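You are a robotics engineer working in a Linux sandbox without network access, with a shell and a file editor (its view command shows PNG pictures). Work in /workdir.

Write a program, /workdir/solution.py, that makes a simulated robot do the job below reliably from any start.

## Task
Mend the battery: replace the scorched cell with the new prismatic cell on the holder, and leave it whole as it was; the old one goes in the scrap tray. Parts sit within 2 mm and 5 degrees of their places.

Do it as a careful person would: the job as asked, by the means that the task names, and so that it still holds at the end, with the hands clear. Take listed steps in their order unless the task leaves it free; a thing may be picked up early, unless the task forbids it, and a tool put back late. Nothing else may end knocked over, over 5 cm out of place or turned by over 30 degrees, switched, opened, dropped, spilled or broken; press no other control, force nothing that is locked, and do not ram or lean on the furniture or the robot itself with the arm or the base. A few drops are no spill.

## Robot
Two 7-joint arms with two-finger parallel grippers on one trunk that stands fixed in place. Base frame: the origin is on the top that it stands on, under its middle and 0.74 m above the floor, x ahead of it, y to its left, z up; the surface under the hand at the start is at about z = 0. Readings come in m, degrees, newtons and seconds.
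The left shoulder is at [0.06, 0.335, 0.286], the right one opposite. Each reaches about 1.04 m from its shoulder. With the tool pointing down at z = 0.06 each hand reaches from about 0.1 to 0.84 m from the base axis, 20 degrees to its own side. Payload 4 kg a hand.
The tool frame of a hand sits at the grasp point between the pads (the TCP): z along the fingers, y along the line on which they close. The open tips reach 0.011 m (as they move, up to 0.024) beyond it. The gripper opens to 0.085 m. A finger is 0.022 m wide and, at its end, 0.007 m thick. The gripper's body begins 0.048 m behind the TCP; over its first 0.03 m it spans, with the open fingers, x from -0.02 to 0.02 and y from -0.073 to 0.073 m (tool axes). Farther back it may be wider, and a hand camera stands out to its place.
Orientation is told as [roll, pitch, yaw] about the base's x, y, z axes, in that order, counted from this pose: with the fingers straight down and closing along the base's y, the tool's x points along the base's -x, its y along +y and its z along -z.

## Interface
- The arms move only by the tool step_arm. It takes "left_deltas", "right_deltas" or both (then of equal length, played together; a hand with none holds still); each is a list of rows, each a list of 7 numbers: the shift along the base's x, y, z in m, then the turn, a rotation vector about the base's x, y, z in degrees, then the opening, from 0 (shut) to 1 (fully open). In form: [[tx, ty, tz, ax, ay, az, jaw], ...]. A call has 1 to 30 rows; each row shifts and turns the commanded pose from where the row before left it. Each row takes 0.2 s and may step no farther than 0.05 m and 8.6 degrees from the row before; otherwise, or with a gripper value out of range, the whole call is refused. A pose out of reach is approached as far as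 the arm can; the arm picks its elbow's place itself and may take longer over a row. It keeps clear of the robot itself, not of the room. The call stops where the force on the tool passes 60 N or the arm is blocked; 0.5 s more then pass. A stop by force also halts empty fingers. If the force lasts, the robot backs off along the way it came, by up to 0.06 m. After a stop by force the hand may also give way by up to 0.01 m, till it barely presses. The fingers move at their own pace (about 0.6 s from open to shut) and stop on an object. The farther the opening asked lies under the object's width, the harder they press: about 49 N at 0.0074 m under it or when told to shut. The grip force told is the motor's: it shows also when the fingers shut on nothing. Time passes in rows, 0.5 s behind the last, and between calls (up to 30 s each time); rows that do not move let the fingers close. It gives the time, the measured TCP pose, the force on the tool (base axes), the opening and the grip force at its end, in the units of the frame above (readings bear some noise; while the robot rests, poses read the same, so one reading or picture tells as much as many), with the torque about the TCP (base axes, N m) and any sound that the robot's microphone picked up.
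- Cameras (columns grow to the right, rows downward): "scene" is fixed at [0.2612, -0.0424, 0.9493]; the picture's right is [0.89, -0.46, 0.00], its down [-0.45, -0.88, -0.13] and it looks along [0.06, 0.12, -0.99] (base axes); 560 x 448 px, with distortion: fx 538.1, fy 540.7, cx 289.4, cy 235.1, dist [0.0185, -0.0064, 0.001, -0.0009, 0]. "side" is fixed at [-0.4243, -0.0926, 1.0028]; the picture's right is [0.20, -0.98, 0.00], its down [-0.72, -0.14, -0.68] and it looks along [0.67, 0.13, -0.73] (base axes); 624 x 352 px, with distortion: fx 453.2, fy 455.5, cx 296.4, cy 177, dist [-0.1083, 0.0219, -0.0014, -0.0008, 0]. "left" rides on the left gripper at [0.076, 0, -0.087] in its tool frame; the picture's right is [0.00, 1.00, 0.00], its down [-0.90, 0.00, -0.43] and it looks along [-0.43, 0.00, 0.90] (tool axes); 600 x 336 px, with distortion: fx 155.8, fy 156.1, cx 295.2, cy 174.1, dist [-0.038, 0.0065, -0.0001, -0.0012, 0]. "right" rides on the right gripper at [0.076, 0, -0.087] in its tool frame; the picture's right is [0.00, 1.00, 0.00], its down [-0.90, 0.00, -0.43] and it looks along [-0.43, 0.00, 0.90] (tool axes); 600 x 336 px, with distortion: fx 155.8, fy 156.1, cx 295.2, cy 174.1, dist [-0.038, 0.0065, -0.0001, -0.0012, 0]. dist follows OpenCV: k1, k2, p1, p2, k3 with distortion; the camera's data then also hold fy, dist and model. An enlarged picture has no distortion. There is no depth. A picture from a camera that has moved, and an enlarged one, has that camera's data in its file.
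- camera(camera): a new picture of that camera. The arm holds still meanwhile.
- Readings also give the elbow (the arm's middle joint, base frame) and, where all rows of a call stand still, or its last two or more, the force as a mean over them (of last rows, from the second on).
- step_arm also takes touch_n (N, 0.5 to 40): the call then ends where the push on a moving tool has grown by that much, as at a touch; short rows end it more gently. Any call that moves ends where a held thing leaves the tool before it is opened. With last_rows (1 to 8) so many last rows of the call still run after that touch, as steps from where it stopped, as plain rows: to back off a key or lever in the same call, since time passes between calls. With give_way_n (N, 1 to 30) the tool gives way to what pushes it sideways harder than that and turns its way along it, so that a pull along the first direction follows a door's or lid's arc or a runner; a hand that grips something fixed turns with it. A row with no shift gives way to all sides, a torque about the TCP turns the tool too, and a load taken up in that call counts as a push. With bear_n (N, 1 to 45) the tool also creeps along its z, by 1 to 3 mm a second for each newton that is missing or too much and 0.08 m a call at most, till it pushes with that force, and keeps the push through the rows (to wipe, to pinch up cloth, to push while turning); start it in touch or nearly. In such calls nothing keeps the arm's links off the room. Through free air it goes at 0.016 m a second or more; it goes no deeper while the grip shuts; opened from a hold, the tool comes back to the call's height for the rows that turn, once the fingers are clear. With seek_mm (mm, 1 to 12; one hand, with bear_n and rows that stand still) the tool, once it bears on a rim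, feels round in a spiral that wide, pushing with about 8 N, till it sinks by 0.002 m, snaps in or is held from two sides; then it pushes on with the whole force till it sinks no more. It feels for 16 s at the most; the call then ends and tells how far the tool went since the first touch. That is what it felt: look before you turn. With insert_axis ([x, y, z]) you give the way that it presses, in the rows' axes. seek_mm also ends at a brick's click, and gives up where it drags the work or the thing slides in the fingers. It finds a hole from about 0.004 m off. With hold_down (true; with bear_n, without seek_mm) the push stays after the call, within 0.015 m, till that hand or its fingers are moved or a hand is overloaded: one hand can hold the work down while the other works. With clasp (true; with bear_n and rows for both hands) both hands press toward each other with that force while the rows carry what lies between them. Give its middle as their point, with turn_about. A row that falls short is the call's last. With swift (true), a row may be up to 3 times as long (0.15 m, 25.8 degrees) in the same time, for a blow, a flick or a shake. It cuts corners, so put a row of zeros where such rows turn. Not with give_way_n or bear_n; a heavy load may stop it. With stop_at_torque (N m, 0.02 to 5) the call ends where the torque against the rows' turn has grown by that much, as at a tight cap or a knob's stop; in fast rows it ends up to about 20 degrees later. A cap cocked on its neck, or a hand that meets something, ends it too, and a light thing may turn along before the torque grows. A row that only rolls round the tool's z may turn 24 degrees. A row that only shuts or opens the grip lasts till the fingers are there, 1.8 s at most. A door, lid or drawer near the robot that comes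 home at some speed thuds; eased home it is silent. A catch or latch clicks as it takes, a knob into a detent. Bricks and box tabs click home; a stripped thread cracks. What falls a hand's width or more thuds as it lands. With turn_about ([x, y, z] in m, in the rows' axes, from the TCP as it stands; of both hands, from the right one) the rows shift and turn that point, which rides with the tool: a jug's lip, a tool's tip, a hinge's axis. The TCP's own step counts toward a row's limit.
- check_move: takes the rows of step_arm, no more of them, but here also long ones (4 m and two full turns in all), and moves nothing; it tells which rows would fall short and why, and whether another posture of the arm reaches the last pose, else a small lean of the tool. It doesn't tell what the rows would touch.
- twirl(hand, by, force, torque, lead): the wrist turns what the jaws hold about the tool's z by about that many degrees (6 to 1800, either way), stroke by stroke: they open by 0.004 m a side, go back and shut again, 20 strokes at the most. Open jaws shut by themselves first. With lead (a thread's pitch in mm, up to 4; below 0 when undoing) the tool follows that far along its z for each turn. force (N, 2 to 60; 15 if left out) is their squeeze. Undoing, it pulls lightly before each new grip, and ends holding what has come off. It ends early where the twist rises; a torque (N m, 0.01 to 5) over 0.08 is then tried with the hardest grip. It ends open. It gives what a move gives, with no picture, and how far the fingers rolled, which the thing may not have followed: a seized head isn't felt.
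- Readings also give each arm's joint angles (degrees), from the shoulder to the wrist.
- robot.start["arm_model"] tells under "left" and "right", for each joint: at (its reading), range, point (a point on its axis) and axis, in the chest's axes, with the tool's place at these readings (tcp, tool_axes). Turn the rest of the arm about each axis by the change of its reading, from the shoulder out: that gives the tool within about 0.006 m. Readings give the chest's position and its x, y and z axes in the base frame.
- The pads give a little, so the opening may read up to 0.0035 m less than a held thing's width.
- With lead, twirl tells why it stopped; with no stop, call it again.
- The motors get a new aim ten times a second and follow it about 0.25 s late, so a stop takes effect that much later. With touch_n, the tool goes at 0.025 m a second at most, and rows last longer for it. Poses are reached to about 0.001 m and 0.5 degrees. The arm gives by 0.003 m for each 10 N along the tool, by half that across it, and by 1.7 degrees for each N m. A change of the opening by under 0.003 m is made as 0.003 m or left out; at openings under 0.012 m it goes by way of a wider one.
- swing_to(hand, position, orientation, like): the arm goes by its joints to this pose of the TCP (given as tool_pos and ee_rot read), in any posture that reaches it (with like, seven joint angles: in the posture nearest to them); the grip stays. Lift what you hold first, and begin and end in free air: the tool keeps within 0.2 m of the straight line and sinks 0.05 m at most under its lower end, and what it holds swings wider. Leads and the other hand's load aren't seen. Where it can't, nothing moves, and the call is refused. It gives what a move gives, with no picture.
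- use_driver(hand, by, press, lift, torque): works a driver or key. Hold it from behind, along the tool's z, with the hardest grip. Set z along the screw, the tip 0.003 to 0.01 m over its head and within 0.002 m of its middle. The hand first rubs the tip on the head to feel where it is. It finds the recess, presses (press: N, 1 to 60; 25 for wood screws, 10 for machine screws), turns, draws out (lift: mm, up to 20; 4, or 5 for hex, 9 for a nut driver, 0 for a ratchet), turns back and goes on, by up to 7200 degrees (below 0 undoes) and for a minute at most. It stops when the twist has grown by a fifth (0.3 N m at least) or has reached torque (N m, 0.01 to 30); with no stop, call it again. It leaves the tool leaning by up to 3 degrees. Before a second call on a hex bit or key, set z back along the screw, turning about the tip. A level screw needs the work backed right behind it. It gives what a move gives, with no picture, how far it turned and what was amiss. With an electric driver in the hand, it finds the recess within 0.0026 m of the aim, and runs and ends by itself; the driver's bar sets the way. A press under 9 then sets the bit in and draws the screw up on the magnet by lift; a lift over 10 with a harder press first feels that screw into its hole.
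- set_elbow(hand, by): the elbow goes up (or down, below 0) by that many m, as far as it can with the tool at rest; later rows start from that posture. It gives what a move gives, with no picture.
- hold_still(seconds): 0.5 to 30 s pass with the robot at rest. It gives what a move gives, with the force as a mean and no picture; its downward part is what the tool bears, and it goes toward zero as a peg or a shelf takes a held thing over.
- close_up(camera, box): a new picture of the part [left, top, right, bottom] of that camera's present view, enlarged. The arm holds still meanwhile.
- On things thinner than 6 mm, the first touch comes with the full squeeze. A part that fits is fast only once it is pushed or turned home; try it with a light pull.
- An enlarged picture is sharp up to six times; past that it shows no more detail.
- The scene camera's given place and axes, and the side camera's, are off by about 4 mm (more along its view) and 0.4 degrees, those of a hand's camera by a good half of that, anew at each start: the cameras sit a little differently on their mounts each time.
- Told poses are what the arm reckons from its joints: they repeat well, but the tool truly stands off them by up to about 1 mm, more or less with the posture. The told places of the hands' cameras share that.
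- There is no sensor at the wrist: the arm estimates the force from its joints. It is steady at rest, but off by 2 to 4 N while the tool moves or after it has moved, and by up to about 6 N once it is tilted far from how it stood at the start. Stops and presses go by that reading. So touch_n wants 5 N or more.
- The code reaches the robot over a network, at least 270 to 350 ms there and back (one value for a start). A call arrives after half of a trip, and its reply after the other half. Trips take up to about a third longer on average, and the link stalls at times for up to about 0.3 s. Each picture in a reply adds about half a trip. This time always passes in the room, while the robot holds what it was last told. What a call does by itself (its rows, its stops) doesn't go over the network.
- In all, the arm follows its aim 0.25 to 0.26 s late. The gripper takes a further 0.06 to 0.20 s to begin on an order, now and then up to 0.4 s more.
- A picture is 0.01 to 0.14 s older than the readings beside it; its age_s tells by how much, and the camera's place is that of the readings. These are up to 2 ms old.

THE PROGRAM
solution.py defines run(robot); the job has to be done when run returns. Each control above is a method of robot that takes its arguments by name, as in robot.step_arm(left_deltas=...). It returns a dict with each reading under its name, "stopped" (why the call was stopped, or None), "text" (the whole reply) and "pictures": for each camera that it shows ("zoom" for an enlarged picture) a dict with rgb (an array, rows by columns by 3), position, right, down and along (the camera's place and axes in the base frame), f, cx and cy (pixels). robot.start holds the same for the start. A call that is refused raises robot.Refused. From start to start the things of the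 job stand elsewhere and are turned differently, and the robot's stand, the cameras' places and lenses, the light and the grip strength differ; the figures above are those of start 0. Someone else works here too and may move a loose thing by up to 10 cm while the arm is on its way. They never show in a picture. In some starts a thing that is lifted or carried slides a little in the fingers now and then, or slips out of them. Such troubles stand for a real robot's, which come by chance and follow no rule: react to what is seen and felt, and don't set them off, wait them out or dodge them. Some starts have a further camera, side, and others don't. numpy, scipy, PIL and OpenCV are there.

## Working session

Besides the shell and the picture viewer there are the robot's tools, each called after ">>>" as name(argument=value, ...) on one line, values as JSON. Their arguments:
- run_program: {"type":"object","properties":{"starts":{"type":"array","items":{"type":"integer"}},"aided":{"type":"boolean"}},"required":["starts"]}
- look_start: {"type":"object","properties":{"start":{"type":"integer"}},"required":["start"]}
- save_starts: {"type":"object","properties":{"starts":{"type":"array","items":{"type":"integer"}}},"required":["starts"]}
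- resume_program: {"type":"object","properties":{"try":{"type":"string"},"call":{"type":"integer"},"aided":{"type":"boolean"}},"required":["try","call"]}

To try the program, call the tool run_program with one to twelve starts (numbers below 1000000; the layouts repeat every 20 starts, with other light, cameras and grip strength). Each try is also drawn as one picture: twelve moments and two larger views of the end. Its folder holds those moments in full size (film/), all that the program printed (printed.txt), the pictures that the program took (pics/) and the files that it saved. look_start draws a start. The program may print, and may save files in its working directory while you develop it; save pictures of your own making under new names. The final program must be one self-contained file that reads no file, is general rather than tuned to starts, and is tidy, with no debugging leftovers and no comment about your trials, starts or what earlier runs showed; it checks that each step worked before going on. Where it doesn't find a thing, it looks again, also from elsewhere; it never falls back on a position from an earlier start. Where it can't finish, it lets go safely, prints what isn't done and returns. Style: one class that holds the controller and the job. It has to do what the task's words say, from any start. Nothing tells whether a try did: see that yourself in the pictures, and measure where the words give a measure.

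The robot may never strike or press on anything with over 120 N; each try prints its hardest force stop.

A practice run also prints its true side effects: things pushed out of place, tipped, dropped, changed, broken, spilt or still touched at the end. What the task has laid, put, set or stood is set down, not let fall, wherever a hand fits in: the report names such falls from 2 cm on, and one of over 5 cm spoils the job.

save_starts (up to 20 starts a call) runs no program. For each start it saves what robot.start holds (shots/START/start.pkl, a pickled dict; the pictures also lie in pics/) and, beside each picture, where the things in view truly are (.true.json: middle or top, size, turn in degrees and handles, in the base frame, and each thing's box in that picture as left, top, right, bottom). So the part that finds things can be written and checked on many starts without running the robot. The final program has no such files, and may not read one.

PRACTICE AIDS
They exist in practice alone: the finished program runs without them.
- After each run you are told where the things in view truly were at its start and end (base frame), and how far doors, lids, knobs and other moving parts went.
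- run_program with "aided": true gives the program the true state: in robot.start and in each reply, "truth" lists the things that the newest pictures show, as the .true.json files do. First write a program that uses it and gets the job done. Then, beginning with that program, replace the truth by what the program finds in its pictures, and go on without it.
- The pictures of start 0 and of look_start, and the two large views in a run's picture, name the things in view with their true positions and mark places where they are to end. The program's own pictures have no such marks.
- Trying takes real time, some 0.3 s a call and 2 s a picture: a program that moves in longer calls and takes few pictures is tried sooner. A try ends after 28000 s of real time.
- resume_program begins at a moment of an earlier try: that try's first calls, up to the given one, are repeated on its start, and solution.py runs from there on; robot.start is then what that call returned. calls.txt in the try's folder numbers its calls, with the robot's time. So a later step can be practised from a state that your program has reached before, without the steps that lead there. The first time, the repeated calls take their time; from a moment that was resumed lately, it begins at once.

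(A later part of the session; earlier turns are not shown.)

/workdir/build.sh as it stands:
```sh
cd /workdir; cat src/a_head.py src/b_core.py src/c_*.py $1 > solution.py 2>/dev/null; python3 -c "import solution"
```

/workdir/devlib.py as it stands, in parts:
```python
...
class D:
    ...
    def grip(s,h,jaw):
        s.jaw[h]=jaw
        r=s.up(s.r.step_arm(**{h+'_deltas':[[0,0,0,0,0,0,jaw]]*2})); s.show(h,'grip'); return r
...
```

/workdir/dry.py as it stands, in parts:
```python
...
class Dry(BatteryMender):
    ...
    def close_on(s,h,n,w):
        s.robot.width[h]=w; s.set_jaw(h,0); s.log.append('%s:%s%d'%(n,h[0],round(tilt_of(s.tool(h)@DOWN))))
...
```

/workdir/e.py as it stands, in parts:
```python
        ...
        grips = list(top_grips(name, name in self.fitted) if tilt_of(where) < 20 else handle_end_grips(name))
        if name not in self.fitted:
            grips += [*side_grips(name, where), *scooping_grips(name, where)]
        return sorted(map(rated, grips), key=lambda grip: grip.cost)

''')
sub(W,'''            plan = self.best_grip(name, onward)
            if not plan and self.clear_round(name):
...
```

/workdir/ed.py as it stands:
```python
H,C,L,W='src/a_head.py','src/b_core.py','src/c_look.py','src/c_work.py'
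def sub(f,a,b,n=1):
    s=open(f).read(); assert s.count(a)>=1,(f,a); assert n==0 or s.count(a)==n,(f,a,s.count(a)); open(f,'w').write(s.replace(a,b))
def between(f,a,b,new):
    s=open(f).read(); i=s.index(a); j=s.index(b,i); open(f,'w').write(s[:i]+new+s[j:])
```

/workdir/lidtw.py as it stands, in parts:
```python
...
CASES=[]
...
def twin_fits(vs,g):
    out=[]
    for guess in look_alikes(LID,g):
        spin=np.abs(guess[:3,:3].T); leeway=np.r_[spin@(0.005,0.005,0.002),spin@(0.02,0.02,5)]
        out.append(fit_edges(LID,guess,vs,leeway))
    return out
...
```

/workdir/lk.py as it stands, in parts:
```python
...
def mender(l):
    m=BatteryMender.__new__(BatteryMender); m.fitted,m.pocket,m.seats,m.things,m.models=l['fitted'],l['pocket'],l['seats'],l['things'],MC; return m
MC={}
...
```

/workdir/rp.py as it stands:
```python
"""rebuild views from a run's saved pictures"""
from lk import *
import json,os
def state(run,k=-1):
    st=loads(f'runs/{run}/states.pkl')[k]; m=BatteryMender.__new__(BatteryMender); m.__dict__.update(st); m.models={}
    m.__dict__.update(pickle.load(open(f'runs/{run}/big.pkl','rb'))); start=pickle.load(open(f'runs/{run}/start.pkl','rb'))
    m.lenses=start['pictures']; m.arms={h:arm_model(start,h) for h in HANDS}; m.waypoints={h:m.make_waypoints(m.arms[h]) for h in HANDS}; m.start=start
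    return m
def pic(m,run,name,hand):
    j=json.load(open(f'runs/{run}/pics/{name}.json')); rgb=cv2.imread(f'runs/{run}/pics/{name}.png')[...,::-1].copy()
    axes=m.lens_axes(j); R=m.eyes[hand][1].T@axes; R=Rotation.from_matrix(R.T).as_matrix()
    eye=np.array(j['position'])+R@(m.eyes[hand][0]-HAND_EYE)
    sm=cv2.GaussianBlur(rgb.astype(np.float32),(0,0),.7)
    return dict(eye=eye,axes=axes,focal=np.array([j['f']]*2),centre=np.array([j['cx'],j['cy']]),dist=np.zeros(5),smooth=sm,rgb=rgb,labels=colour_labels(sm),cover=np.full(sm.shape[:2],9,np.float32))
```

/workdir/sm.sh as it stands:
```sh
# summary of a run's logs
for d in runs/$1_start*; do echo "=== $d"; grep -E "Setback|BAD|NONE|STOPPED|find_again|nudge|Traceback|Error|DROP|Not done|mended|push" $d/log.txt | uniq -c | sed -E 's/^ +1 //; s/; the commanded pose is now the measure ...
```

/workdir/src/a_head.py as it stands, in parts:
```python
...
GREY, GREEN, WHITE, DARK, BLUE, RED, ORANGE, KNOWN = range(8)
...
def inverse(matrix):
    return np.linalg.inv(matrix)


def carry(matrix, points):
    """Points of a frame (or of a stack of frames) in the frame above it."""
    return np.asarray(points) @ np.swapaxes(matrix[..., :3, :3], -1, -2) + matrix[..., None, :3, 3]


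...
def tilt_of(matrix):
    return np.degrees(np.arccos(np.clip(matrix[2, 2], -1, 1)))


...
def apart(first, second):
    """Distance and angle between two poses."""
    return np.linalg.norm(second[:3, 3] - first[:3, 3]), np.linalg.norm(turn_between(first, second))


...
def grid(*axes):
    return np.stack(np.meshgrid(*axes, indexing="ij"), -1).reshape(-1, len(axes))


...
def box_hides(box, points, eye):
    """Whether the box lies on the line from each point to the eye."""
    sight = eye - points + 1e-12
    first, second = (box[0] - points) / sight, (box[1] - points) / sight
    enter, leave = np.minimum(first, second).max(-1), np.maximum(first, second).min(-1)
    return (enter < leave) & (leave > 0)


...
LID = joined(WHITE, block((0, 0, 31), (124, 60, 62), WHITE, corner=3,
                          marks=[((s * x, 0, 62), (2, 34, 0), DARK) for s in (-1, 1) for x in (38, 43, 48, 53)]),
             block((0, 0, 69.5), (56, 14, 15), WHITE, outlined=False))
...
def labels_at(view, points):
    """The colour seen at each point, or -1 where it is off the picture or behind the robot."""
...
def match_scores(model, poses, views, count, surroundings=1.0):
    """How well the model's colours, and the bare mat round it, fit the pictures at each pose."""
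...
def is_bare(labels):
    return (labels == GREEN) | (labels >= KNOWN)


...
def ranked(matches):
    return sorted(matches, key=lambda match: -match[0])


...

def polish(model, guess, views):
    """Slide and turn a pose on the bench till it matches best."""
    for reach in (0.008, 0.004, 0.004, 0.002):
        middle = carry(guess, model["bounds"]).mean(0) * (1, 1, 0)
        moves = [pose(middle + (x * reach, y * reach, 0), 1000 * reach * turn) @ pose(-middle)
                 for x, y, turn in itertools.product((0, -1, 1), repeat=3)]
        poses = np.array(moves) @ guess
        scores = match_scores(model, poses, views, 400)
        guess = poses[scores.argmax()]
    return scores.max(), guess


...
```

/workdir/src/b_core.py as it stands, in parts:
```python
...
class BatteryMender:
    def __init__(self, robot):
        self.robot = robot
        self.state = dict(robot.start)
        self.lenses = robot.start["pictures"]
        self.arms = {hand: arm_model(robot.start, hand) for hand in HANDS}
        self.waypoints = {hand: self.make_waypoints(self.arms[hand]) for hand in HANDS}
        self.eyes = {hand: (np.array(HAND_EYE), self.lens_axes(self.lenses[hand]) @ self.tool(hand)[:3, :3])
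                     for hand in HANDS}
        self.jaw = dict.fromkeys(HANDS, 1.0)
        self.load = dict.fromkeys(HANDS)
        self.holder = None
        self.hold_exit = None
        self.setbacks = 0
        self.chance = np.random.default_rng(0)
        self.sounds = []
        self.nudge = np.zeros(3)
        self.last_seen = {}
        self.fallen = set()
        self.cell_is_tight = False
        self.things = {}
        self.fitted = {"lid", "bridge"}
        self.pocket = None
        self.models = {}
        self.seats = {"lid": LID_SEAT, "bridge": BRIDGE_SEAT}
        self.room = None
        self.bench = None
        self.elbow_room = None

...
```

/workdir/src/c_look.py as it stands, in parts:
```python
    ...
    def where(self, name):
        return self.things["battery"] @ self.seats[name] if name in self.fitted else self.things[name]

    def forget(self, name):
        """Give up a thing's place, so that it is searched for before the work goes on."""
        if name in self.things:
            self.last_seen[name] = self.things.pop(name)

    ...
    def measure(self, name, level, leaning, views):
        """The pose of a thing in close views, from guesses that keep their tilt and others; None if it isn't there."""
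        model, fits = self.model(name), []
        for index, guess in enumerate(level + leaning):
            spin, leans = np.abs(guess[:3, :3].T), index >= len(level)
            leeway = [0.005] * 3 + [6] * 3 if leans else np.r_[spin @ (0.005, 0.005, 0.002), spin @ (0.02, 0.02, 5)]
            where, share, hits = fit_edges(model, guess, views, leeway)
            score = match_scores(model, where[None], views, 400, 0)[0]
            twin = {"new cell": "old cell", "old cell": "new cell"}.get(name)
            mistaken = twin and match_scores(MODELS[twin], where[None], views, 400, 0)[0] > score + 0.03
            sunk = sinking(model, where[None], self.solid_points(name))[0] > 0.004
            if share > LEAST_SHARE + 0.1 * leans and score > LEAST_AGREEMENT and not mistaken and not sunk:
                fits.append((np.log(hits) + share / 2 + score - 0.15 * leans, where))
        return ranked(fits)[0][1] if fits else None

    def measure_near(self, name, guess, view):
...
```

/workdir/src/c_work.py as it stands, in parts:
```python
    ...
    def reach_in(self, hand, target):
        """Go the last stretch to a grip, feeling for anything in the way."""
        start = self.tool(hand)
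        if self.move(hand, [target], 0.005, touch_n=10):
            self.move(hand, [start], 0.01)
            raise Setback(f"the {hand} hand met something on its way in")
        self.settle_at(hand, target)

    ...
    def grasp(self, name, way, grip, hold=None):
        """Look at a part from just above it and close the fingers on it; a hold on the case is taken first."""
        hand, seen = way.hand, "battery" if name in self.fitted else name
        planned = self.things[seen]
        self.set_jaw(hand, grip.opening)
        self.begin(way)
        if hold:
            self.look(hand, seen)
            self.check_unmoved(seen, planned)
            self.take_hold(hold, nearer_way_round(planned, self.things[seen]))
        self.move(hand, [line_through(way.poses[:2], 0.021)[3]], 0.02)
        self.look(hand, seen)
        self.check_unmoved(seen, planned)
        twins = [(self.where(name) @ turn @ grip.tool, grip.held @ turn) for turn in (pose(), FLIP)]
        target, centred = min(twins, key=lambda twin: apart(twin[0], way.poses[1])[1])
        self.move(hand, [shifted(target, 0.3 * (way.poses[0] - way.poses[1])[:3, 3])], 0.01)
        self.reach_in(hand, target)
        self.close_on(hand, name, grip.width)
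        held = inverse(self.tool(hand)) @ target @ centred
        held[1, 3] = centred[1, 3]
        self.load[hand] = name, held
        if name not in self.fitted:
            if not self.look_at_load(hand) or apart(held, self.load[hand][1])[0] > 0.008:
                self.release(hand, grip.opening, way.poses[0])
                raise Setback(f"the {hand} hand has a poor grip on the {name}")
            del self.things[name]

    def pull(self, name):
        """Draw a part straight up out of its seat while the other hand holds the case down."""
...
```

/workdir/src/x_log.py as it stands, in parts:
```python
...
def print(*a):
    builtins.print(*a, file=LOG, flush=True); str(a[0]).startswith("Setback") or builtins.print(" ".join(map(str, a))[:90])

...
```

```bash
cd /workdir && mkdir -p old/src4 && cp src/*.py old/src4/ && cat > /tmp/e1.py <<'E'
import sys; sys.path.insert(0,'/workdir')
from ed import *
sub(H,'''def polish(model, guess, views):''','''def handle_showing(where, views):
    """The share of the lid's handle that is seen to jut out beside its body, less the share in whose place is mat."""
    body, handle = LID["boxes"] + np.array([[[-0.002], [0.002]], [[0.002], [-0.002]]])
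    points, votes = grid(*np.linspace(*handle, 6).T), 0
    for view in views:
        eye = carry(inverse(where), view["eye"][None])[0]
        seen = labels_at(view, carry(where, points[~box_hides(body, 2 * points - eye, eye)]))
        votes += np.isin(seen, (WHITE, GREY)).sum() - is_bare(seen).sum()
    return votes / len(points) / len(views)


def polish(model, guess, views):''')
E
python3 /tmp/e1.py && sh build.sh && cat > lidtw2.py <<'E'
from lidtw import *
for name,vs,g,tilt in CASES:
    r=twin_fits(vs,g)
    sc=np.array([match_scores(LID,w[None],vs,400,0)[0] for w,_,_ in r]); tot=np.array([np.log(h+.01)+s/2 for _,s,h in r])+sc
    hs=np.array([handle_showing(w,vs) for w,_,_ in r]); t2=tot+hs
    if 'look' in name and tilt<10 and t2[0]-t2[1:].max()>.6: continue
    print(name,'true tilt %.0f believed %.0f'%(tilt,tilt_of(g)),'tilts',[round(tilt_of(w)) for w,_,_ in r],'hs',hs,'margin %.2f -> %.2f'%(tot[0]-tot[1:].max(),t2[0]-t2[1:].max()),flush=True)
E
OMP_NUM_THREADS=1 python3 lidtw2.py
```

```text
55 inspect true tilt 90 believed 90 tilts [90, 90, 180, 0] hs [ 0.67 -0.19  0.    0.  ] margin 0.01 -> 0.67
55 414_zoom true tilt 90 believed 90 tilts [90, 90, 180, 0] hs [ 0.39 -0.36  0.    0.  ] margin 0.05 -> 0.44
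55 427_zoom true tilt 90 believed 90 tilts [90, 90, 180, 0] hs [ 0.36 -0.22  0.    0.  ] margin 0.06 -> 0.42
55 454_zoom true tilt 90 believed 90 tilts [90, 90, 180, 0] hs [ 0.39 -0.42  0.    0.  ] margin 0.18 -> 0.64
022_start20 65 look true tilt 144 believed 147 tilts [147, 33, 57, 123] hs [0. 0. 0. 0.] margin -0.01 -> -0.01
022_start20 267 look true tilt 144 believed 147 tilts [147, 33, 57, 123] hs [0. 0. 0. 0.] margin -0.03 -> -0.03
022_start20 276 look true tilt 144 believed 147 tilts [147, 33, 57, 123] hs [ 0.    0.   -0.39  0.  ] margin 0.10 -> 0.10
022_start20 298 look true tilt 90 believed 90 tilts [90, 90, 90, 90] hs [-0.83  0.    0.17 -0.08] margin -0.64 -> -1.64
022_start20 313 look true tilt 90 believed 90 tilts [90, 90, 90, 90] hs [ 0.81  0.   -0.08 -0.17] margin -0.02 -> 0.79
022_start20 321 look true tilt 90 believed 90 tilts [90, 90, 90, 90] hs [0.08 0.   0.   0.  ] margin 0.42 -> 0.50
025_start25 151 look true tilt 90 believed 90 tilts [90, 90, 2, 178] hs [ 0.27 -0.11  0.    0.  ] margin 0.06 -> 0.43
025_start25 368 look true tilt 144 believed 144 tilts [144, 36, 54, 126] hs [ 0.    0.   -0.31 -0.23] margin -0.09 -> -0.09
025_start25 453 look true tilt 90 believed 90 tilts [90, 90, 90, 90] hs [ 0.    0.   -0.03 -0.02] margin 0.42 -> 0.42
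025_start25 476 look true tilt 0 believed 0 tilts [0, 180, 90, 90] hs [ 0.    0.   -0.17 -0.19] margin 0.11 -> 0.11
026_start34 358 look true tilt 0 believed 90 tilts [90, 90, 180, 0] hs [-0.42 -0.39  0.    0.  ] margin -0.99 -> -1.41
026_start34 362 look true tilt 0 believed 90 tilts [90, 90, 180, 0] hs [-0.39 -0.42  0.    0.  ] margin -1.01 -> -1.40
026_start34 415 look true tilt 90 believed 90 tilts [90, 90, 0, 180] hs [0.   0.   0.61 0.  ] margin -0.00 -> -0.00
026_start34 458 look true tilt 0 believed 90 tilts [90, 90, 180, 0] hs [-0.42 -0.42  0.    0.  ] margin -1.07 -> -1.48
026_start34 505 look true tilt 90 believed 90 tilts [90, 90, 178, 2] hs [ 0.   -0.03  0.   -0.2 ] margin -0.00 -> -0.00
026_start34 510 look true tilt 90 believed 90 tilts [90, 90, 0, 180] hs [ 0.    0.   -0.02  0.  ] margin 0.05 -> 0.05
026_start34 518 look true tilt 90 believed 90 tilts [90, 90, 180, 0] hs [ 0.36 -0.42  0.    0.  ] margin -0.05 -> 0.31
027_start34 343 inspect true tilt 0 believed 0 tilts [0, 180, 90, 90] hs [ 0.    0.   -0.62 -0.35] margin 0.33 -> 0.33
030_start0 111 inspect true tilt 0 believed 0 tilts [0, 180, 90, 90] hs [ 0.    0.   -0.21 -0.67] margin 0.87 -> 0.87
030_start0 206 inspect true tilt 90 believed 95 tilts [95, 85, 175, 5] hs [ 0.11 -0.67  0.    0.  ] margin 0.26 -> 0.43
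030_start0 213 look true tilt 90 believed 90 tilts [90, 90, 0, 180] hs [0.   0.   0.46 0.  ] margin 1.91 -> 1.83
030_start0 226 look true tilt 90 believed 90 tilts [90, 90, 0, 180] hs [0.   0.   0.58 0.  ] margin 2.11 -> 1.61
030_start0 239 look true tilt 90 believed 90 tilts [90, 90, 0, 180] hs [0.   0.   0.62 0.  ] margin 2.07 -> 1.57
030_start0 252 look true tilt 90 believed 90 tilts [90, 90, 0, 180] hs [0.   0.   0.59 0.  ] margin 2.12 -> 1.64
030_start0 265 look true tilt 90 believed 90 tilts [90, 90, 0, 180] hs [0.   0.   0.77 0.  ] margin 2.79 -> 2.12
030_start0 278 look true tilt 90 believed 90 tilts [90, 90, 0, 180] hs [0.53 0.   0.   0.  ] margin 1.01 -> 1.54
030_start0 384 inspect true tilt 90 believed 90 tilts [90, 90, 90, 90] hs [ 0.04 -0.49 -0.46 -0.07] margin 0.15 -> 0.67
030_start0 388 look true tilt 90 believed 90 tilts [90, 90, 90, 90] hs [ 0.42  0.   -0.06 -0.03] margin -0.00 -> 0.42
030_start0 407 look true tilt 0 believed 0 tilts [0, 180, 90, 90] hs [ 0.47  0.   -0.08 -0.08] margin 0.10 -> 0.58
030_start13 87 inspect true tilt 0 believed 2 tilts [2, 178, 91, 89] hs [ 0.    0.   -0.19 -0.72] margin 0.38 -> 0.54
030_start13 109 inspect true tilt 0 believed 0 tilts [0, 180, 90, 90] hs [ 0.    0.   -0.25 -0.68] margin 0.00 -> 0.18
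030_start13 240 inspect true tilt 90 believed 90 tilts [90, 90, 0, 180] hs [ 0.58 -0.36  0.    0.  ] margin 0.13 -> 1.07
030_start13 325 look true tilt 90 believed 90 tilts [90, 90, 0, 180] hs [ 0.08 -0.14  0.    0.  ] margin 0.14 -> 0.36
030_start13 352 inspect true tilt 90 believed 90 tilts [90, 90, 180, 0] hs [ 0.62 -0.28  0.    0.  ] margin 0.13 -> 1.03
030_start13 362 look true tilt 90 believed 90 tilts [90, 90, 0, 180] hs [0.56 0.   0.   0.  ] margin 1.00 -> 1.56
030_start13 383 look true tilt 0 believed 0 tilts [0, 180, 90, 90] hs [0.03 0.   0.   0.  ] margin 0.41 -> 0.44
030_start13 468 inspect true tilt 90 believed 90 tilts [90, 90, 86, 94] hs [ 0.43 -0.11 -0.08 -0.31] margin 0.07 -> 0.61
030_start13 472 look true tilt 90 believed 90 tilts [90, 90, 90, 90] hs [ 0.    0.   -0.01 -0.01] margin 0.54 -> 0.54
030_start13 494 look true tilt 0 believed 0 tilts [0, 180, 90, 90] hs [ 0.    0.   -0.08 -0.25] margin 0.07 -> 0.07
030_start46 87 inspect true tilt 0 believed 0 tilts [0, 180, 90, 90] hs [ 0.    0.   -0.67 -0.26] margin 0.78 -> 0.78
030_start46 102 inspect true tilt 0 believed 0 tilts [0, 180, 90, 90] hs [ 0.    0.   -0.64 -0.31] margin 0.68 -> 0.68
030_start46 209 inspect true tilt 90 believed 90 tilts [90, 90, 0, 180] hs [ 0.68 -0.19  0.    0.  ] margin 0.10 -> 0.94
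030_start46 219 look true tilt 90 believed 90 tilts [90, 90, 0, 180] hs [ 0.11 -0.08  0.    0.  ] margin -0.00 -> 0.11
030_start46 242 look true tilt 90 believed 90 tilts [90, 90, 0, 180] hs [ 0.31 -0.28  0.    0.  ] margin 0.05 -> 0.36
030_start46 248 look true tilt 90 believed 90 tilts [90, 90, 0, 180] hs [0.17 0.   0.   0.  ] margin 1.21 -> 1.38
030_start46 357 inspect true tilt 90 believed 95 tilts [95, 85, 90, 90] hs [ 0.    0.   -0.43 -0.09] margin 0.11 -> 0.11
030_start46 364 look true tilt 90 believed 95 tilts [95, 85, 90, 90] hs [ 0.52  0.   -0.03  0.  ] margin -0.04 -> 0.48
```

```bash
cd /workdir && cat > /tmp/e2.py <<'E'
import sys; sys.path.insert(0,'/workdir')
from ed import *
sub(L,'''                fits.append((np.log(hits) + share / 2 + score - 0.15 * leans, where))
        return ranked(fits)[0][1] if fits else None
''','''                way_up = self.lid_way_up(where, views) if name == "lid" else 0
                fits.append((np.log(hits) + share / 2 + score + way_up - 0.15 * leans, where))
        return ranked(fits)[0][1] if fits else None

    def lid_way_up(self, where, views):
        """What speaks for the lid being this way up: its handle, and that no grip has failed on it as such."""
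        failures = sum(apart(tried, where)[0] < 0.02 and tried[:3, 2] @ where[:3, 2] > 0.9 for tried in self.tried)
        return handle_showing(where, views) - 0.25 * failures
''')
sub(W,'''        self.reach_in(hand, target)
        self.close_on(hand, name, grip.width)
        held =''','''        if name not in self.fitted:
            self.tried.append(self.things[name])
            self.forget(name)
        self.reach_in(hand, target)
        self.close_on(hand, name, grip.width)
        held =''')
sub(W,'''            del self.things[name]

    def pull(self''','''            self.tried.clear()

    def pull(self''')
sub(C,'''        self.fallen = set()
''','''        self.fallen = set()
        self.tried = []
''')
E
python3 /tmp/e2.py && sed -i "s/m.fitted,m.pocket,m.seats,m.things,m.models=/m.tried=[]; m.fitted,m.pocket,m.seats,m.things,m.models=/" lk.py && sed -i "s/m.__dict__.update(st); m.models={}/m.tried=[]; m.__dict__.update(st); m.models={}/" rp.py && sh build.sh && cat dry.py | head -80; cat dryfall.py
```

```text
"""dry run of the whole job on the kinematic stand-in, with perfect sight"""
from mock import *
import sys,time,io,contextlib
from solution import *
class Dry(BatteryMender):
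    def survey(s): pass
    def sight(s,h,n): return True
    def comes_off(s,h,r): return bool(s.holder) or 'cell' in s.load[h][0]
    def nudge_plan(s,h,n):
        r=super().nudge_plan(h,n); s.log.append('nudge%s'%r[0]); return r
    def look(s,h,n): return None
    def look_at_load(s,h): return True
    def find_scorched_cell(s):
        s.look_at_battery(); p=s.P; s.pocket,s.seats['old cell'],s.seats['new cell']=p,POCKETS[p],POCKETS[p]; s.fitted.add('old cell')
    def close_on(s,h,n,w):
        s.robot.width[h]=w; s.set_jaw(h,0); s.log.append('%s:%s%d'%(n,h[0],round(tilt_of(s.tool(h)@DOWN))))
    def lower(s,h,t,f): s.move(h,[t]); return 0
    def press(s,h,n): s.log.append('fit'); return True
    def find_again(s,n): s.things[n]=s.last_seen[n]; s.log.append('pushed(%.2f,%.2f)'%tuple(s.things[n][:2,3]))
    def set_down(s,w):
        s.log.append('set(%.2f,%.2f)'%tuple(w.poses[1][:2,3])); super().set_down(w)
S.ATTEMPTS=3
def dry(i,P,edit=None):
    d=pickle.load(open(f'shots/{i}/map.pkl','rb')); r=Mock(i); r.q=d['q']; r.start.update(r.reply())
    m=Dry(r); m.things=d['things']; m.room=d['room'].astype(np.float32); m.elbow_room=d['elbow_room']; m.bench=d['elbow_room']>0; m.P=P; m.log=[]
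    from dv import truth
    if abs((yaw_of(m.things['battery'])-truth(i)['battery case']['yaw']+180)%360-180)>90: m.things['battery']=m.things['battery']@FLIP
    if edit: edit(m)
    t=time.time(); b=io.StringIO()
    with contextlib.redirect_stdout(b): m.mend()
    L=b.getvalue().splitlines()
    print(i,P,'%.0fs cpu %.0fs %d calls %d sw'%(time.time()-t,r.t,r.n,r.swings),' '.join(m.log),'|',sorted(set(L[:-1])),L[-1][:40],flush=True)
    return m
if __name__=='__main__':
    for i in map(int,sys.argv[1:]): dry(i,2)
"""plan-only test: a part lies fallen at random places; can it be brought to its goal?"""
from dry import *
import collections
def trial(i,name,k,seed):
    rng=np.random.default_rng(seed)
    d=pickle.load(open(f'shots/{i}/map.pkl','rb')); r=Mock(i); r.q=d['q']; r.start.update(r.reply())
    m=Dry(r); m.things=d['things']; m.room=d['room'].astype(np.float32); m.elbow_room=d['elbow_room']; m.bench=d['elbow_room']>0; m.log=[]
    m.pocket=2; m.seats['old cell']=m.seats['new cell']=POCKETS[2]; m.things.pop('new cell')
    m.fitted={'old cell':set(),'new cell':set(),'bridge':{'new cell'},'lid':{'new cell','bridge'}}[name]
    rest=rests(name)[k]
    while True:
        p=m.things['battery'][:2,3]+rng.normal(0,.15,2); T=pose((*p,0),rng.uniform(0,360))@rest
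        P=carry(T,np.vstack([load_balls(MODELS[name])[:,:3]]))
        c=np.rint((P[:,:2]-MAP_ORIGIN[:2])/MAP_PITCH).astype(int)
        if (c<0).any() or (c>=MAP_SHAPE[:2]).any() or m.elbow_room[c[:,0],c[:,1]].min()<.02: continue
        m.things[name]=T
        if not m.neighbours(name,0.002): break
    t=time.time(); b=io.StringIO()
    with contextlib.redirect_stdout(b): ok=m.attempt(m.scrap_old_cell) if name=='old cell' else m.attempt(m.fit,name)
    print('OK  ' if ok else 'FAIL',i,name,k,seed,'at %.2f %.2f'%tuple(p),m.neighbours(name,.03) if name in m.things else '','%.0fs cpu'%(time.time()-t),' '.join(m.log),'|',sorted(set(b.getvalue().splitlines())),flush=True)
    return m
if __name__=='__main__':
    S.ATTEMPTS=4
    name,k=sys.argv[1],int(sys.argv[2])
    for seed in range(int(sys.argv[3]),int(sys.argv[4])): trial(seed%20,name,k,seed)
```

```bash
cd /workdir && OMP_NUM_THREADS=1 python3 dry.py 15 | cut -c1-300 && sh build.sh "src/x_log.py src/x_lid.py" && cat src/x_drop.py
```

```text
15 2 7s cpu 294s 156 calls 34 sw case:r53 lid:l0 set(0.42,0.19) case:r53 bridge:l0 set(0.61,0.17) case:r53 old cell:l12 set(0.25,0.17) new cell:l0 fit bridge:l0 fit lid:l0 fit | [] The battery is mended.

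class Dropper(Logged):
    """practice only: lets go of the load now and then, to test the recovery"""
    rate, left = 1 / 22, 3
    def due(s, h, seconds):
        if not hasattr(s, "dice"): s.dice = np.random.default_rng(int(1e4 * sum(s.robot.start["right_tool_pos"]) + s.robot.start["pictures"]["scene"]["rgb"].sum()) % 2**31)
        return s.load[h] and s.load[h][0] not in s.fitted and s.left > 0 and s.setbacks < 4 and s.dice.random() < seconds * s.rate
    def drop(s, h):
        s.left -= 1; name = s.load[h][0]
        s.say("DROP", name, "from", (s.tool(h) @ s.load[h][1])[:3, 3] * 1000)
        s.set_jaw(h, 0); s.check_load(h)
    def rows(s, h, rows, **k):
        if not k and len(rows) > 3 and np.abs(np.array(rows)[:, :3]).max() > 0.004 and s.due(h, 0.2 * len(rows)):
            n = s.dice.integers(1, min(len(rows), 26)); wide = min(s.opening(h) / FULL_OPENING + 0.3, 1)
            R = [[*map(float, r), 0.0] for r in rows[:n]] + [[*map(float, r), wide] for r in rows[n:n + 2]] + [[0] * 6 + [wide]] * 2
            s.call("step_arm", **{h + "_deltas": R}); s.drop(h); return None
        return super().rows(h, rows, **k)
    def call(s, control, **k):
        r = super().call(control, **k)
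        if control == "swing_to" and not r and s.due(k["hand"], 1.5):
            s.set_jaw(k["hand"], s.opening(k["hand"]) + 0.025); s.drop(k["hand"])
        return r
Logged_ = Logged
def run(robot):
    m = Dropper(robot)
    pickle.dump(dict(robot.start), open("start.pkl", "wb"))
    try: m.mend()
    except Exception: builtins.print(traceback.format_exc()); builtins.print(traceback.format_exc(), file=LOG, flush=True)
```

>>> run_program(starts=[55,3,8,17], aided=true)

```text
start 55: the program ran to its end; ended at 1976 s after 780 calls; force stops 0; side effects: none; picture: runs/035_start55/film.png
truly, at the start (base frame, m): battery case middle [0.242, -0.14, 0.031], turned -76.0 degrees; prismatic cell middle [0.141, -0.09, 0.044], turned -101.0 degrees; battery case lid middle [0.242, -0.14, 0.087], turned -76.0 degrees; scrap tray top [0.25, 0.17, 0.004], turned -90.0 degrees; leaflet middle [0.508, -0.111, 0.133], turned -74.0 degrees; seal bin middle [0.56, -0.63, 0.025], turned -90.0 degrees; holder middle [0.23, -0.32, 0.011], turned -90.0 degrees; scrap tray middle [0.25, 0.17, 0.015], turned -90.0 degrees
truly, at the end (base frame, m): battery case middle [0.243, -0.142, 0.031], turned -77.0 degrees; prismatic cell middle [0.234, -0.101, 0.048], turned -77.0 degrees; prismatic cell middle [0.24, -0.128, 0.048], turned 103.0 degrees; prismatic cell middle [0.451, 0.219, 0.044], turned -102.0 degrees; prismatic cell middle [0.253, -0.183, 0.048], turned 103.0 degrees; contact bridge middle [0.243, -0.142, 0.095], turned -77.0 degrees; battery case lid middle [0.336, 0.081, 0.036], turned -117.0 degrees; scorched cell middle [0.247, -0.156, 0.048], turned -77.0 degrees; scrap tray top [0.247, 0.173, 0.004], turned -90.0 degrees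; seal bin middle [0.56, -0.63, 0.025], turned -90.0 degrees; leaflet middle [0.51, -0.111, 0.133], turned -74.0 degrees
mended side
Not done high

start 3: the program ran to its end; ended at 769 s after 379 calls; force stops 0; side effects: none; picture: runs/035_start3/film.png
truly, at the start (base frame, m): battery case middle [0.21, -0.171, 0.031], turned -110.0 degrees; prismatic cell middle [0.422, -0.383, 0.044], turned 65.0 degrees; battery case lid middle [0.21, -0.171, 0.087], turned -110.0 degrees; scrap tray top [0.35, 0.12, 0.004], turned -90.0 degrees; leaflet middle [0.567, -0.125, 0.133], turned -86.0 degrees; holder middle [0.33, -0.37, 0.011], turned -90.0 degrees; scrap tray middle [0.35, 0.12, 0.015], turned -90.0 degrees
truly, at the end (base frame, m): battery case middle [0.211, -0.174, 0.031], turned -111.0 degrees; prismatic cell middle [0.226, -0.134, 0.048], turned -111.0 degrees; prismatic cell middle [0.216, -0.161, 0.048], turned 69.0 degrees; prismatic cell middle [0.423, -0.383, 0.044], turned 65.0 degrees; prismatic cell middle [0.196, -0.213, 0.048], turned 69.0 degrees; contact bridge middle [0.211, -0.174, 0.095], turned -111.0 degrees; battery case lid middle [0.211, -0.174, 0.087], turned -111.0 degrees; scorched cell middle [0.206, -0.187, 0.048], turned -111.0 degrees; scrap tray top [0.35, 0.12, 0.004], turned -90.0 degrees; holder middle [0.33, -0.372, 0.011], turned -92.0 degrees; leaflet middle [0.567, -0.125, 0.133], turned -86.0 degrees
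mended side
mended high
mended end

start 8: the program ran to its end; ended at 708 s after 360 calls; force stops 0; side effects: none; picture: runs/035_start8/film.png
truly, at the start (base frame, m): battery case middle [0.328, -0.199, 0.031], turned -101.0 degrees; prismatic cell middle [0.141, -0.175, 0.044], turned -45.0 degrees; battery case lid middle [0.328, -0.199, 0.087], turned -101.0 degrees; scrap tray top [0.3, 0.12, 0.004], turned -90.0 degrees; leaflet middle [0.505, -0.279, 0.133], turned -88.0 degrees; holder middle [0.28, -0.37, 0.011], turned -90.0 degrees; scrap tray middle [0.3, 0.12, 0.015], turned -90.0 degrees; seal bin middle [0.61, -0.68, 0.025], turned -90.0 degrees
truly, at the end (base frame, m): battery case middle [0.331, -0.201, 0.031], turned -101.0 degrees; prismatic cell middle [0.339, -0.16, 0.048], turned -101.0 degrees; prismatic cell middle [0.333, -0.188, 0.048], turned 79.0 degrees; prismatic cell middle [0.141, -0.175, 0.044], turned -45.0 degrees; prismatic cell middle [0.322, -0.243, 0.048], turned 79.0 degrees; contact bridge middle [0.331, -0.201, 0.095], turned -101.0 degrees; battery case lid middle [0.331, -0.201, 0.087], turned -101.0 degrees; scorched cell middle [0.328, -0.215, 0.048], turned -101.0 degrees; scrap tray top [0.302, 0.124, 0.004], turned -88.0 degrees; holder middle [0.28, -0.37, 0.011], turned -90.0 degrees; leaflet middle [0.505, -0.279, 0.133], turned -88.0 degrees; scrap tray middle [0.302, 0.124, 0.015], turned -88.0 degrees; tag bin middle [0.61, 0.38, 0.025], turned -90.0 degrees
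mended side
mended high
mended end

start 17: the program ran to its end; ended at 730 s after 362 calls; force stops 0; side effects: none; picture: runs/035_start17/film.png
truly, at the start (base frame, m): battery case middle [0.231, -0.146, 0.031], turned -136.0 degrees; prismatic cell middle [0.38, -0.299, 0.044], turned 13.0 degrees; battery case lid middle [0.231, -0.146, 0.087], turned -136.0 degrees; scrap tray top [0.3, 0.12, 0.004], turned -90.0 degrees; leaflet middle [0.539, -0.041, 0.133], turned -90.0 degrees; seal bin middle [0.61, -0.68, 0.025], turned -90.0 degrees; holder middle [0.28, -0.37, 0.011], turned -90.0 degrees; scrap tray middle [0.3, 0.12, 0.015], turned -90.0 degrees
truly, at the end (base frame, m): battery case middle [0.23, -0.149, 0.031], turned -136.0 degrees; prismatic cell middle [0.26, -0.119, 0.048], turned -136.0 degrees; prismatic cell middle [0.24, -0.139, 0.048], turned 44.0 degrees; prismatic cell middle [0.387, -0.296, 0.044], turned 4.0 degrees; prismatic cell middle [0.2, -0.178, 0.048], turned 44.0 degrees; contact bridge middle [0.23, -0.149, 0.095], turned -136.0 degrees; battery case lid middle [0.23, -0.149, 0.087], turned 44.0 degrees; scorched cell middle [0.22, -0.158, 0.048], turned -136.0 degrees; scrap tray top [0.3, 0.12, 0.004], turned -90.0 degrees; holder middle [0.28, -0.37, 0.011], turned -90.0 degrees; scrap tray middle [0.3, 0.12, 0.015], turned -90.0 degrees; leaflet middle [0.539, -0.041, 0.133], turned -90.0 degrees; tag bin middle [0.61, 0.38, 0.025], turned -90.0 degrees
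mended side
mended high
mended end
```

```bash
cd /workdir; sh sm.sh 035 | cut -c1-220
```

```text
=== runs/035_start17
[82 155s] DROP lid side [330.2   8.6  56.5]
[94 180s] find_again lid (([351.3,   0.8,  -0.4]), 0, ('tray',), 'd[ 0.3 -0.2 -0.9] yaw0.1 tilt0.0/0.0') TRUE [([0.351, 0.001, 0.039], 176.0, 0)]
mended side
[161 308s] DROP lid high [ 306.8 -262.2  194.1]
[176 339s] find_again lid (([ 143.9, -264.6,   30.3]), 91, ('battery',), 'd[-1.5  0.6 -0.4] yaw0.1 tilt91.0/90.0') TRUE [([0.18, -0.282, 0.03], 64.0, 90)]
mended high
[280 554s] DROP lid end [297.  -41.5  87.5]
[297 590s] find_again lid (([298. , -25.8,  60.9]), 90, (), 'd[ 0.  -0.  -1.1] yaw10.8 tilt90.0/90.0') TRUE [([0.26, -0.032, 0.062], -171.0, 90)]
mended end
=== runs/035_start3
[81 162s] DROP lid side [319.4 -86.6  56.5]
[93 186s] find_again lid (([325.4, -76.3,   0.2]), 0, (), 'd[ 0.4  0.7 -0.3] yaw-0.3 tilt0.0/0.0') TRUE [([0.325, -0.077, 0.039], 162.0, 0)]
mended side
[162 322s] DROP lid high [ 390.1 -349.4  213.2]
[173 341s] find_again lid (([ 431.4, -258.6,   30.7]), 90, (), 'd[1.  1.4 0.7] yaw0.3 tilt90.0/90.0') TRUE [([0.409, -0.292, 0.03], -34.0, 90)]
mended high
[303 606s] DROP lid end [ 350.5 -152.3   87.5]
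[314 624s] find_again lid (([ 334.2, -140.5,   62.1]), 90, (), 'd[-0.1  0.   0.1] yaw60.6 tilt90.0/90.0') TRUE [([0.335, -0.179, 0.062], -89.0, 90)]
[329 676s]     step_arm STOPPED: stopped in row 18 (right hand): the held thing left the tool ['heard: thud']
Setback: the lid slipped out of the right hand
[342 697s] find_again lid (([ 376.3, -254.7,   -0. ]), 0, ('holder',), 'd[ 0.3  0.3 -0.5] yaw0.1 tilt0.0/0.0') TRUE [([0.376, -0.255, 0.039], 104.0, 0)]
mended end
=== runs/035_start55
[74 141s] DROP lid side [ 356.2 -267.9   56.5]
[93 178s] find_again lid (([ 347.5, -242.8,   -0.4]), 0, (), 'd[-0.5  0.2 -0.9] yaw-0.2 tilt0.0/0.0') TRUE [([0.348, -0.243, 0.039], 15.0, 0)]
mended side
[166 318s] DROP lid high [270.6  10.  199. ]
[187 360s] find_again lid (([356.6,  70.8,  67.5]), 144, ('tray',), 'd[0.4 0.1 0.4] yaw0.1 tilt144.0/145.0') TRUE [([0.336, 0.081, 0.036], -117.0, 145)]
[187 360s] push_clear lid
[187 360s] pushed False
Setback: no hand could get at the lid where it lay
[199 397s] inspect lid [358.5  72.3  67.8] [0.03, 0.07, 0.07, 0.1, 0.06, 0.04, 0.15, 0.04, 0.11, 0.07, 0.08, 0.12] NONE d[2.2 1.2 0.6] yaw1.0 tilt144.0/145.0
[239 506s] inspect lid [356.5  70.3  67.8] [0.05, 0.12, 0.07, 0.06, 0.09, 0.08, 0.23, 0.1, 0.1, 0.18, 0.05, 0.26] NONE d[ 0.2 -0.8  0.6] yaw1.0 tilt144.0/145.0
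[243 522s] find_again lid False TRUE [([0.336, 0.081, 0.036], -117.0, 145)]
Setback: swing_to was refused: it found no way there; nothing moved
[254 546s] inspect lid [358.2  69.6  67.8] [0.04, 0.08, 0.08, 0.06, 0.05, 0.08, 0.15, 0.15, 0.15, 0.3, 0.07, 0.25] NONE d[ 2.2 -0.8  0.6] yaw-1.0 tilt144.0/145.0
[262 577s] find_again lid (([356. ,  71.3,  68.4]), 145, ('tray',), 'd[ 0.3 -0.1  0.8] yaw0.3 tilt145.3/145.0') TRUE [([0.336, 0.081, 0.036], -117.0, 145)]
[290 639s] push_clear lid
[290 639s] pushed False
Setback: no hand could get at the lid where it lay
[302 674s] inspect lid [359.2  71.7  67.8] [0.08, 0.08, 0.08, 0.05, 0.08, 0.04, 0.12, 0.17, 0.13, 0.09, 0.1, 0.08] NONE d[ 2.2 -0.8  0.6] yaw5.0 tilt144.0/145.0
[314 707s] inspect lid [303.4  96.4  30. ] [0.08, 0.03, 0.09, 0.08, 0.14, 0.05, 0.09, 0.12, 0.05, 0.06, 0.05, 0.15] NONE d[-0. -5. -6.] yaw-5.0 tilt90.0/145.0 BAD
[348 807s] inspect lid [356.2  69.6  67.8] [0.08, 0.09, 0.04, 0.12, 0.1, 0.15, 0.13, 0.13, 0.21, 0.21, 0.11, 0.25] NONE d[ 0.2 -0.8  0.6] yaw-1.0 tilt144.0/145.0
[352 830s] find_again lid False TRUE [([0.336, 0.081, 0.036], -117.0, 145)]
Setback: swing_to was refused: it found no way there; nothing moved
[366 857s] find_again lid (([356.4,  70.8,  67.5]), 144, ('tray',), 'd[0.3 0.  0.4] yaw0.0 tilt144.1/145.0') TRUE [([0.336, 0.081, 0.036], -117.0, 145)]
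[366 857s] push_clear lid
[366 857s] pushed False
Setback: no hand could get at the lid where it lay
[374 885s] find_again lid (([356.9,  70.9,  67.4]), 144, ('tray',), 'd[0.7 0.  0.2] yaw0.1 tilt144.0/145.0') TRUE [([0.336, 0.081, 0.036], -117.0, 145)]
[374 885s] push_clear lid
[374 885s] pushed False
Setback: no hand could get at the lid where it lay
[382 913s] find_again lid (([356.8,  70.7,  67.6]), 144, ('tray',), 'd[ 0.6 -0.2  0.4] yaw0.2 tilt144.0/145.0') TRUE [([0.336, 0.081, 0.036], -117.0, 145)]
[382 913s] push_clear lid
[382 913s] pushed False
Setback: no hand could get at the lid where it lay
[394 953s] inspect lid [356.5  70.3  67.8] [0.21, 0.18, 0.24, 0.09, 0.1, 0.07, 0.15, 0.12, 0.03, 0.06, 0.04, 0.05] NONE d[ 0.2 -0.8  0.6] yaw1.0 tilt144.0/145.0
[423 1054s] find_again lid False TRUE [([0.336, 0.081, 0.036], -117.0, 145)]
Setback: swing_to was refused: it found no way there; nothing moved
[440 1084s] find_again lid (([356.6,  71. ,  67.3]), 144, ('tray',), 'd[0.5 0.2 0.1] yaw0.1 tilt144.1/145.0') TRUE [([0.336, 0.081, 0.036], -117.0, 145)]
[440 1084s] push_clear lid
[440 1084s] pushed False
Setback: no hand could get at the lid where it lay
[456 1129s] inspect lid [356.5  68.3  67.8] [0.08, 0.07, 0.08, 0.08, 0.12, 0.06, 0.26, 0.08, 0.05, 0.29, 0.11, 0.09] NONE d[ 0.2 -2.8  0.6] yaw1.0 tilt144.0/145.0
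[495 1248s] inspect lid [  71.7 -352.7   62. ] [0.27, 0.42, 0.53, 0.03, 0.33, 0.46, 0.45, 0.45, 0.53, 0.53, 0.51] d[-321.  -378.7  123.4] yaw-12.6 tilt91.5/145.0 BAD
[495 1248s] find_again lid (([  42.8, -324.3,  160.4]), 92, (), 'd[-321.  -378.7  123.4] yaw-12.6 tilt91.5/145.0 BAD') TRUE [([0.336, 0.081, 0.036], -117.0, 145)]
[504 1294s] look lid [0.04, 0.15, 0.14, 0.15] NONE d[-321.  -378.7  123.4] yaw-12.6 tilt91.5/145.0 BAD
Setback: the lid is not where it was
[524 1335s] inspect lid [  82.2 -312.8   62. ] [0.05, 0.09, 0.05, 0.14, 0.08, 0.11] NONE d[-290. -407.   26.] yaw-43.0 tilt90.0/145.0 BAD
[553 1420s] find_again lid False TRUE [([0.336, 0.081, 0.036], -117.0, 145)]
Setback: swing_to was refused: it found no way there; nothing moved
[569 1461s] find_again lid False TRUE [([0.336, 0.081, 0.036], -117.0, 145)]
Setback: swing_to was refused: it found no way there; nothing moved
[586 1506s] inspect lid [  34.2 -329.4   62. ] [0.31, 0.31, 0.12, 0.21, 0.27, 0.13] NONE d[-276. -439.   26.] yaw69.0 tilt90.0/145.0 BAD
[616 1591s] find_again lid False TRUE [([0.336, 0.081, 0.036], -117.0, 145)]
Setback: swing_to was refused: it found no way there; nothing moved
[625 1610s] find_again lid False TRUE [([0.336, 0.081, 0.036], -117.0, 145)]
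Setback: swing_to was refused: it found no way there; nothing moved
[645 1646s] inspect lid [  82.2 -308.8   62. ] [0.1, 0.2, 0.17, 0.08, 0.15, 0.17] NONE d[-290. -403.   26.] yaw-43.0 tilt90.0/145.0 BAD
[646 1656s] find_again lid False TRUE [([0.336, 0.081, 0.036], -117.0, 145)]
Setback: the left arm fell short
[663 1688s] inspect lid [  52.9 -358.6   62. ] [0.32, 0.36, 0.32, 0.02, 0.04, 0.09] NONE d[-300. -405.   26.] yaw53.0 tilt90.0/145.0 BAD
[684 1737s] inspect lid [-231.7 -139.2   67.8] [] NONE d[-590.3 -220.2    0.6] yaw27.0 tilt144.0/145.0 BAD
[684 1737s] inspect lid [-233.7 -210.4   67.8] [] NONE d[-592.3 -292.2    0.6] yaw29.0 tilt144.0/145.0 BAD
[694 1772s] find_again lid False TRUE [([0.336, 0.081, 0.036], -117.0, 145)]
Setback: swing_to was refused: it found no way there; nothing moved
[713 1816s] find_again lid False TRUE [([0.336, 0.081, 0.036], -117.0, 145)]
Setback: swing_to was refused: it found no way there; nothing moved
[719 1821s] find_again lid False TRUE [([0.336, 0.081, 0.036], -117.0, 145)]
Setback: swing_to was refused: it found no way there; nothing moved
[737 1858s] inspect lid [  55.7 -363.2   62. ] [0.07, 0.26, 0.18, 0.41, 0.39, 0.37] NONE d[-296. -409.   26.] yaw51.0 tilt90.0/145.0 BAD
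[741 1878s] inspect lid [  21.6 -301.4   62. ] [0.09, 0.34, 0.34, 0.18, 0.36, 0.22] NONE d[-294. -415.   26.] yaw59.0 tilt90.0/145.0 BAD
[774 1968s] find_again lid False TRUE [([0.336, 0.081, 0.036], -117.0, 145)]
Setback: swing_to was refused: it found no way there; nothing moved
[780 1976s] find_again lid False TRUE [([0.336, 0.081, 0.036], -117.0, 145)]
Setback: swing_to was refused: it found no way there; nothing moved
Not done high
=== runs/035_start8
[68 128s] DROP lid side [195.7 -65.1  56.5]
[81 149s] find_again lid (([213.1, -65.9,  -0.3]), 0, (), 'd[ 0.1 -0.9 -0.8] yaw0.3 tilt0.0/0.0') TRUE [([0.213, -0.065, 0.039], 120.0, 0)]
mended side
[150 272s] DROP lid high [210.9  18.5 199.3]
[161 290s] find_again lid (([ 228.7, -125.2,   61.3]), 90, (), 'd[-0.7 -0.7 -0.7] yaw-22.4 tilt90.0/90.0') TRUE [([0.254, -0.095, 0.062], -130.0, 90)]
mended high
[264 505s] DROP lid end [ 187.  -116.3   87.5]
[283 540s] find_again lid (([203.1, -90.3,  62.3]), 90, (), 'd[-0.1 -0.7  0.3] yaw25.1 tilt90.0/90.0') TRUE [([0.218, -0.054, 0.062], 67.0, 90)]
[310 613s] look lid [0.03, 0.01] NONE d[-58.  -52.9  -0.8] yaw-0.3 tilt0.0/0.0 BAD
Setback: the lid is not where it was
[318 626s] find_again lid (([588.1, 102.5,  -0.4]), 0, (), 'd[ 0.1 -0.5 -0.9] yaw0.4 tilt0.0/0.0') TRUE [([0.588, 0.103, 0.039], -172.0, 0)]
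mended end
```

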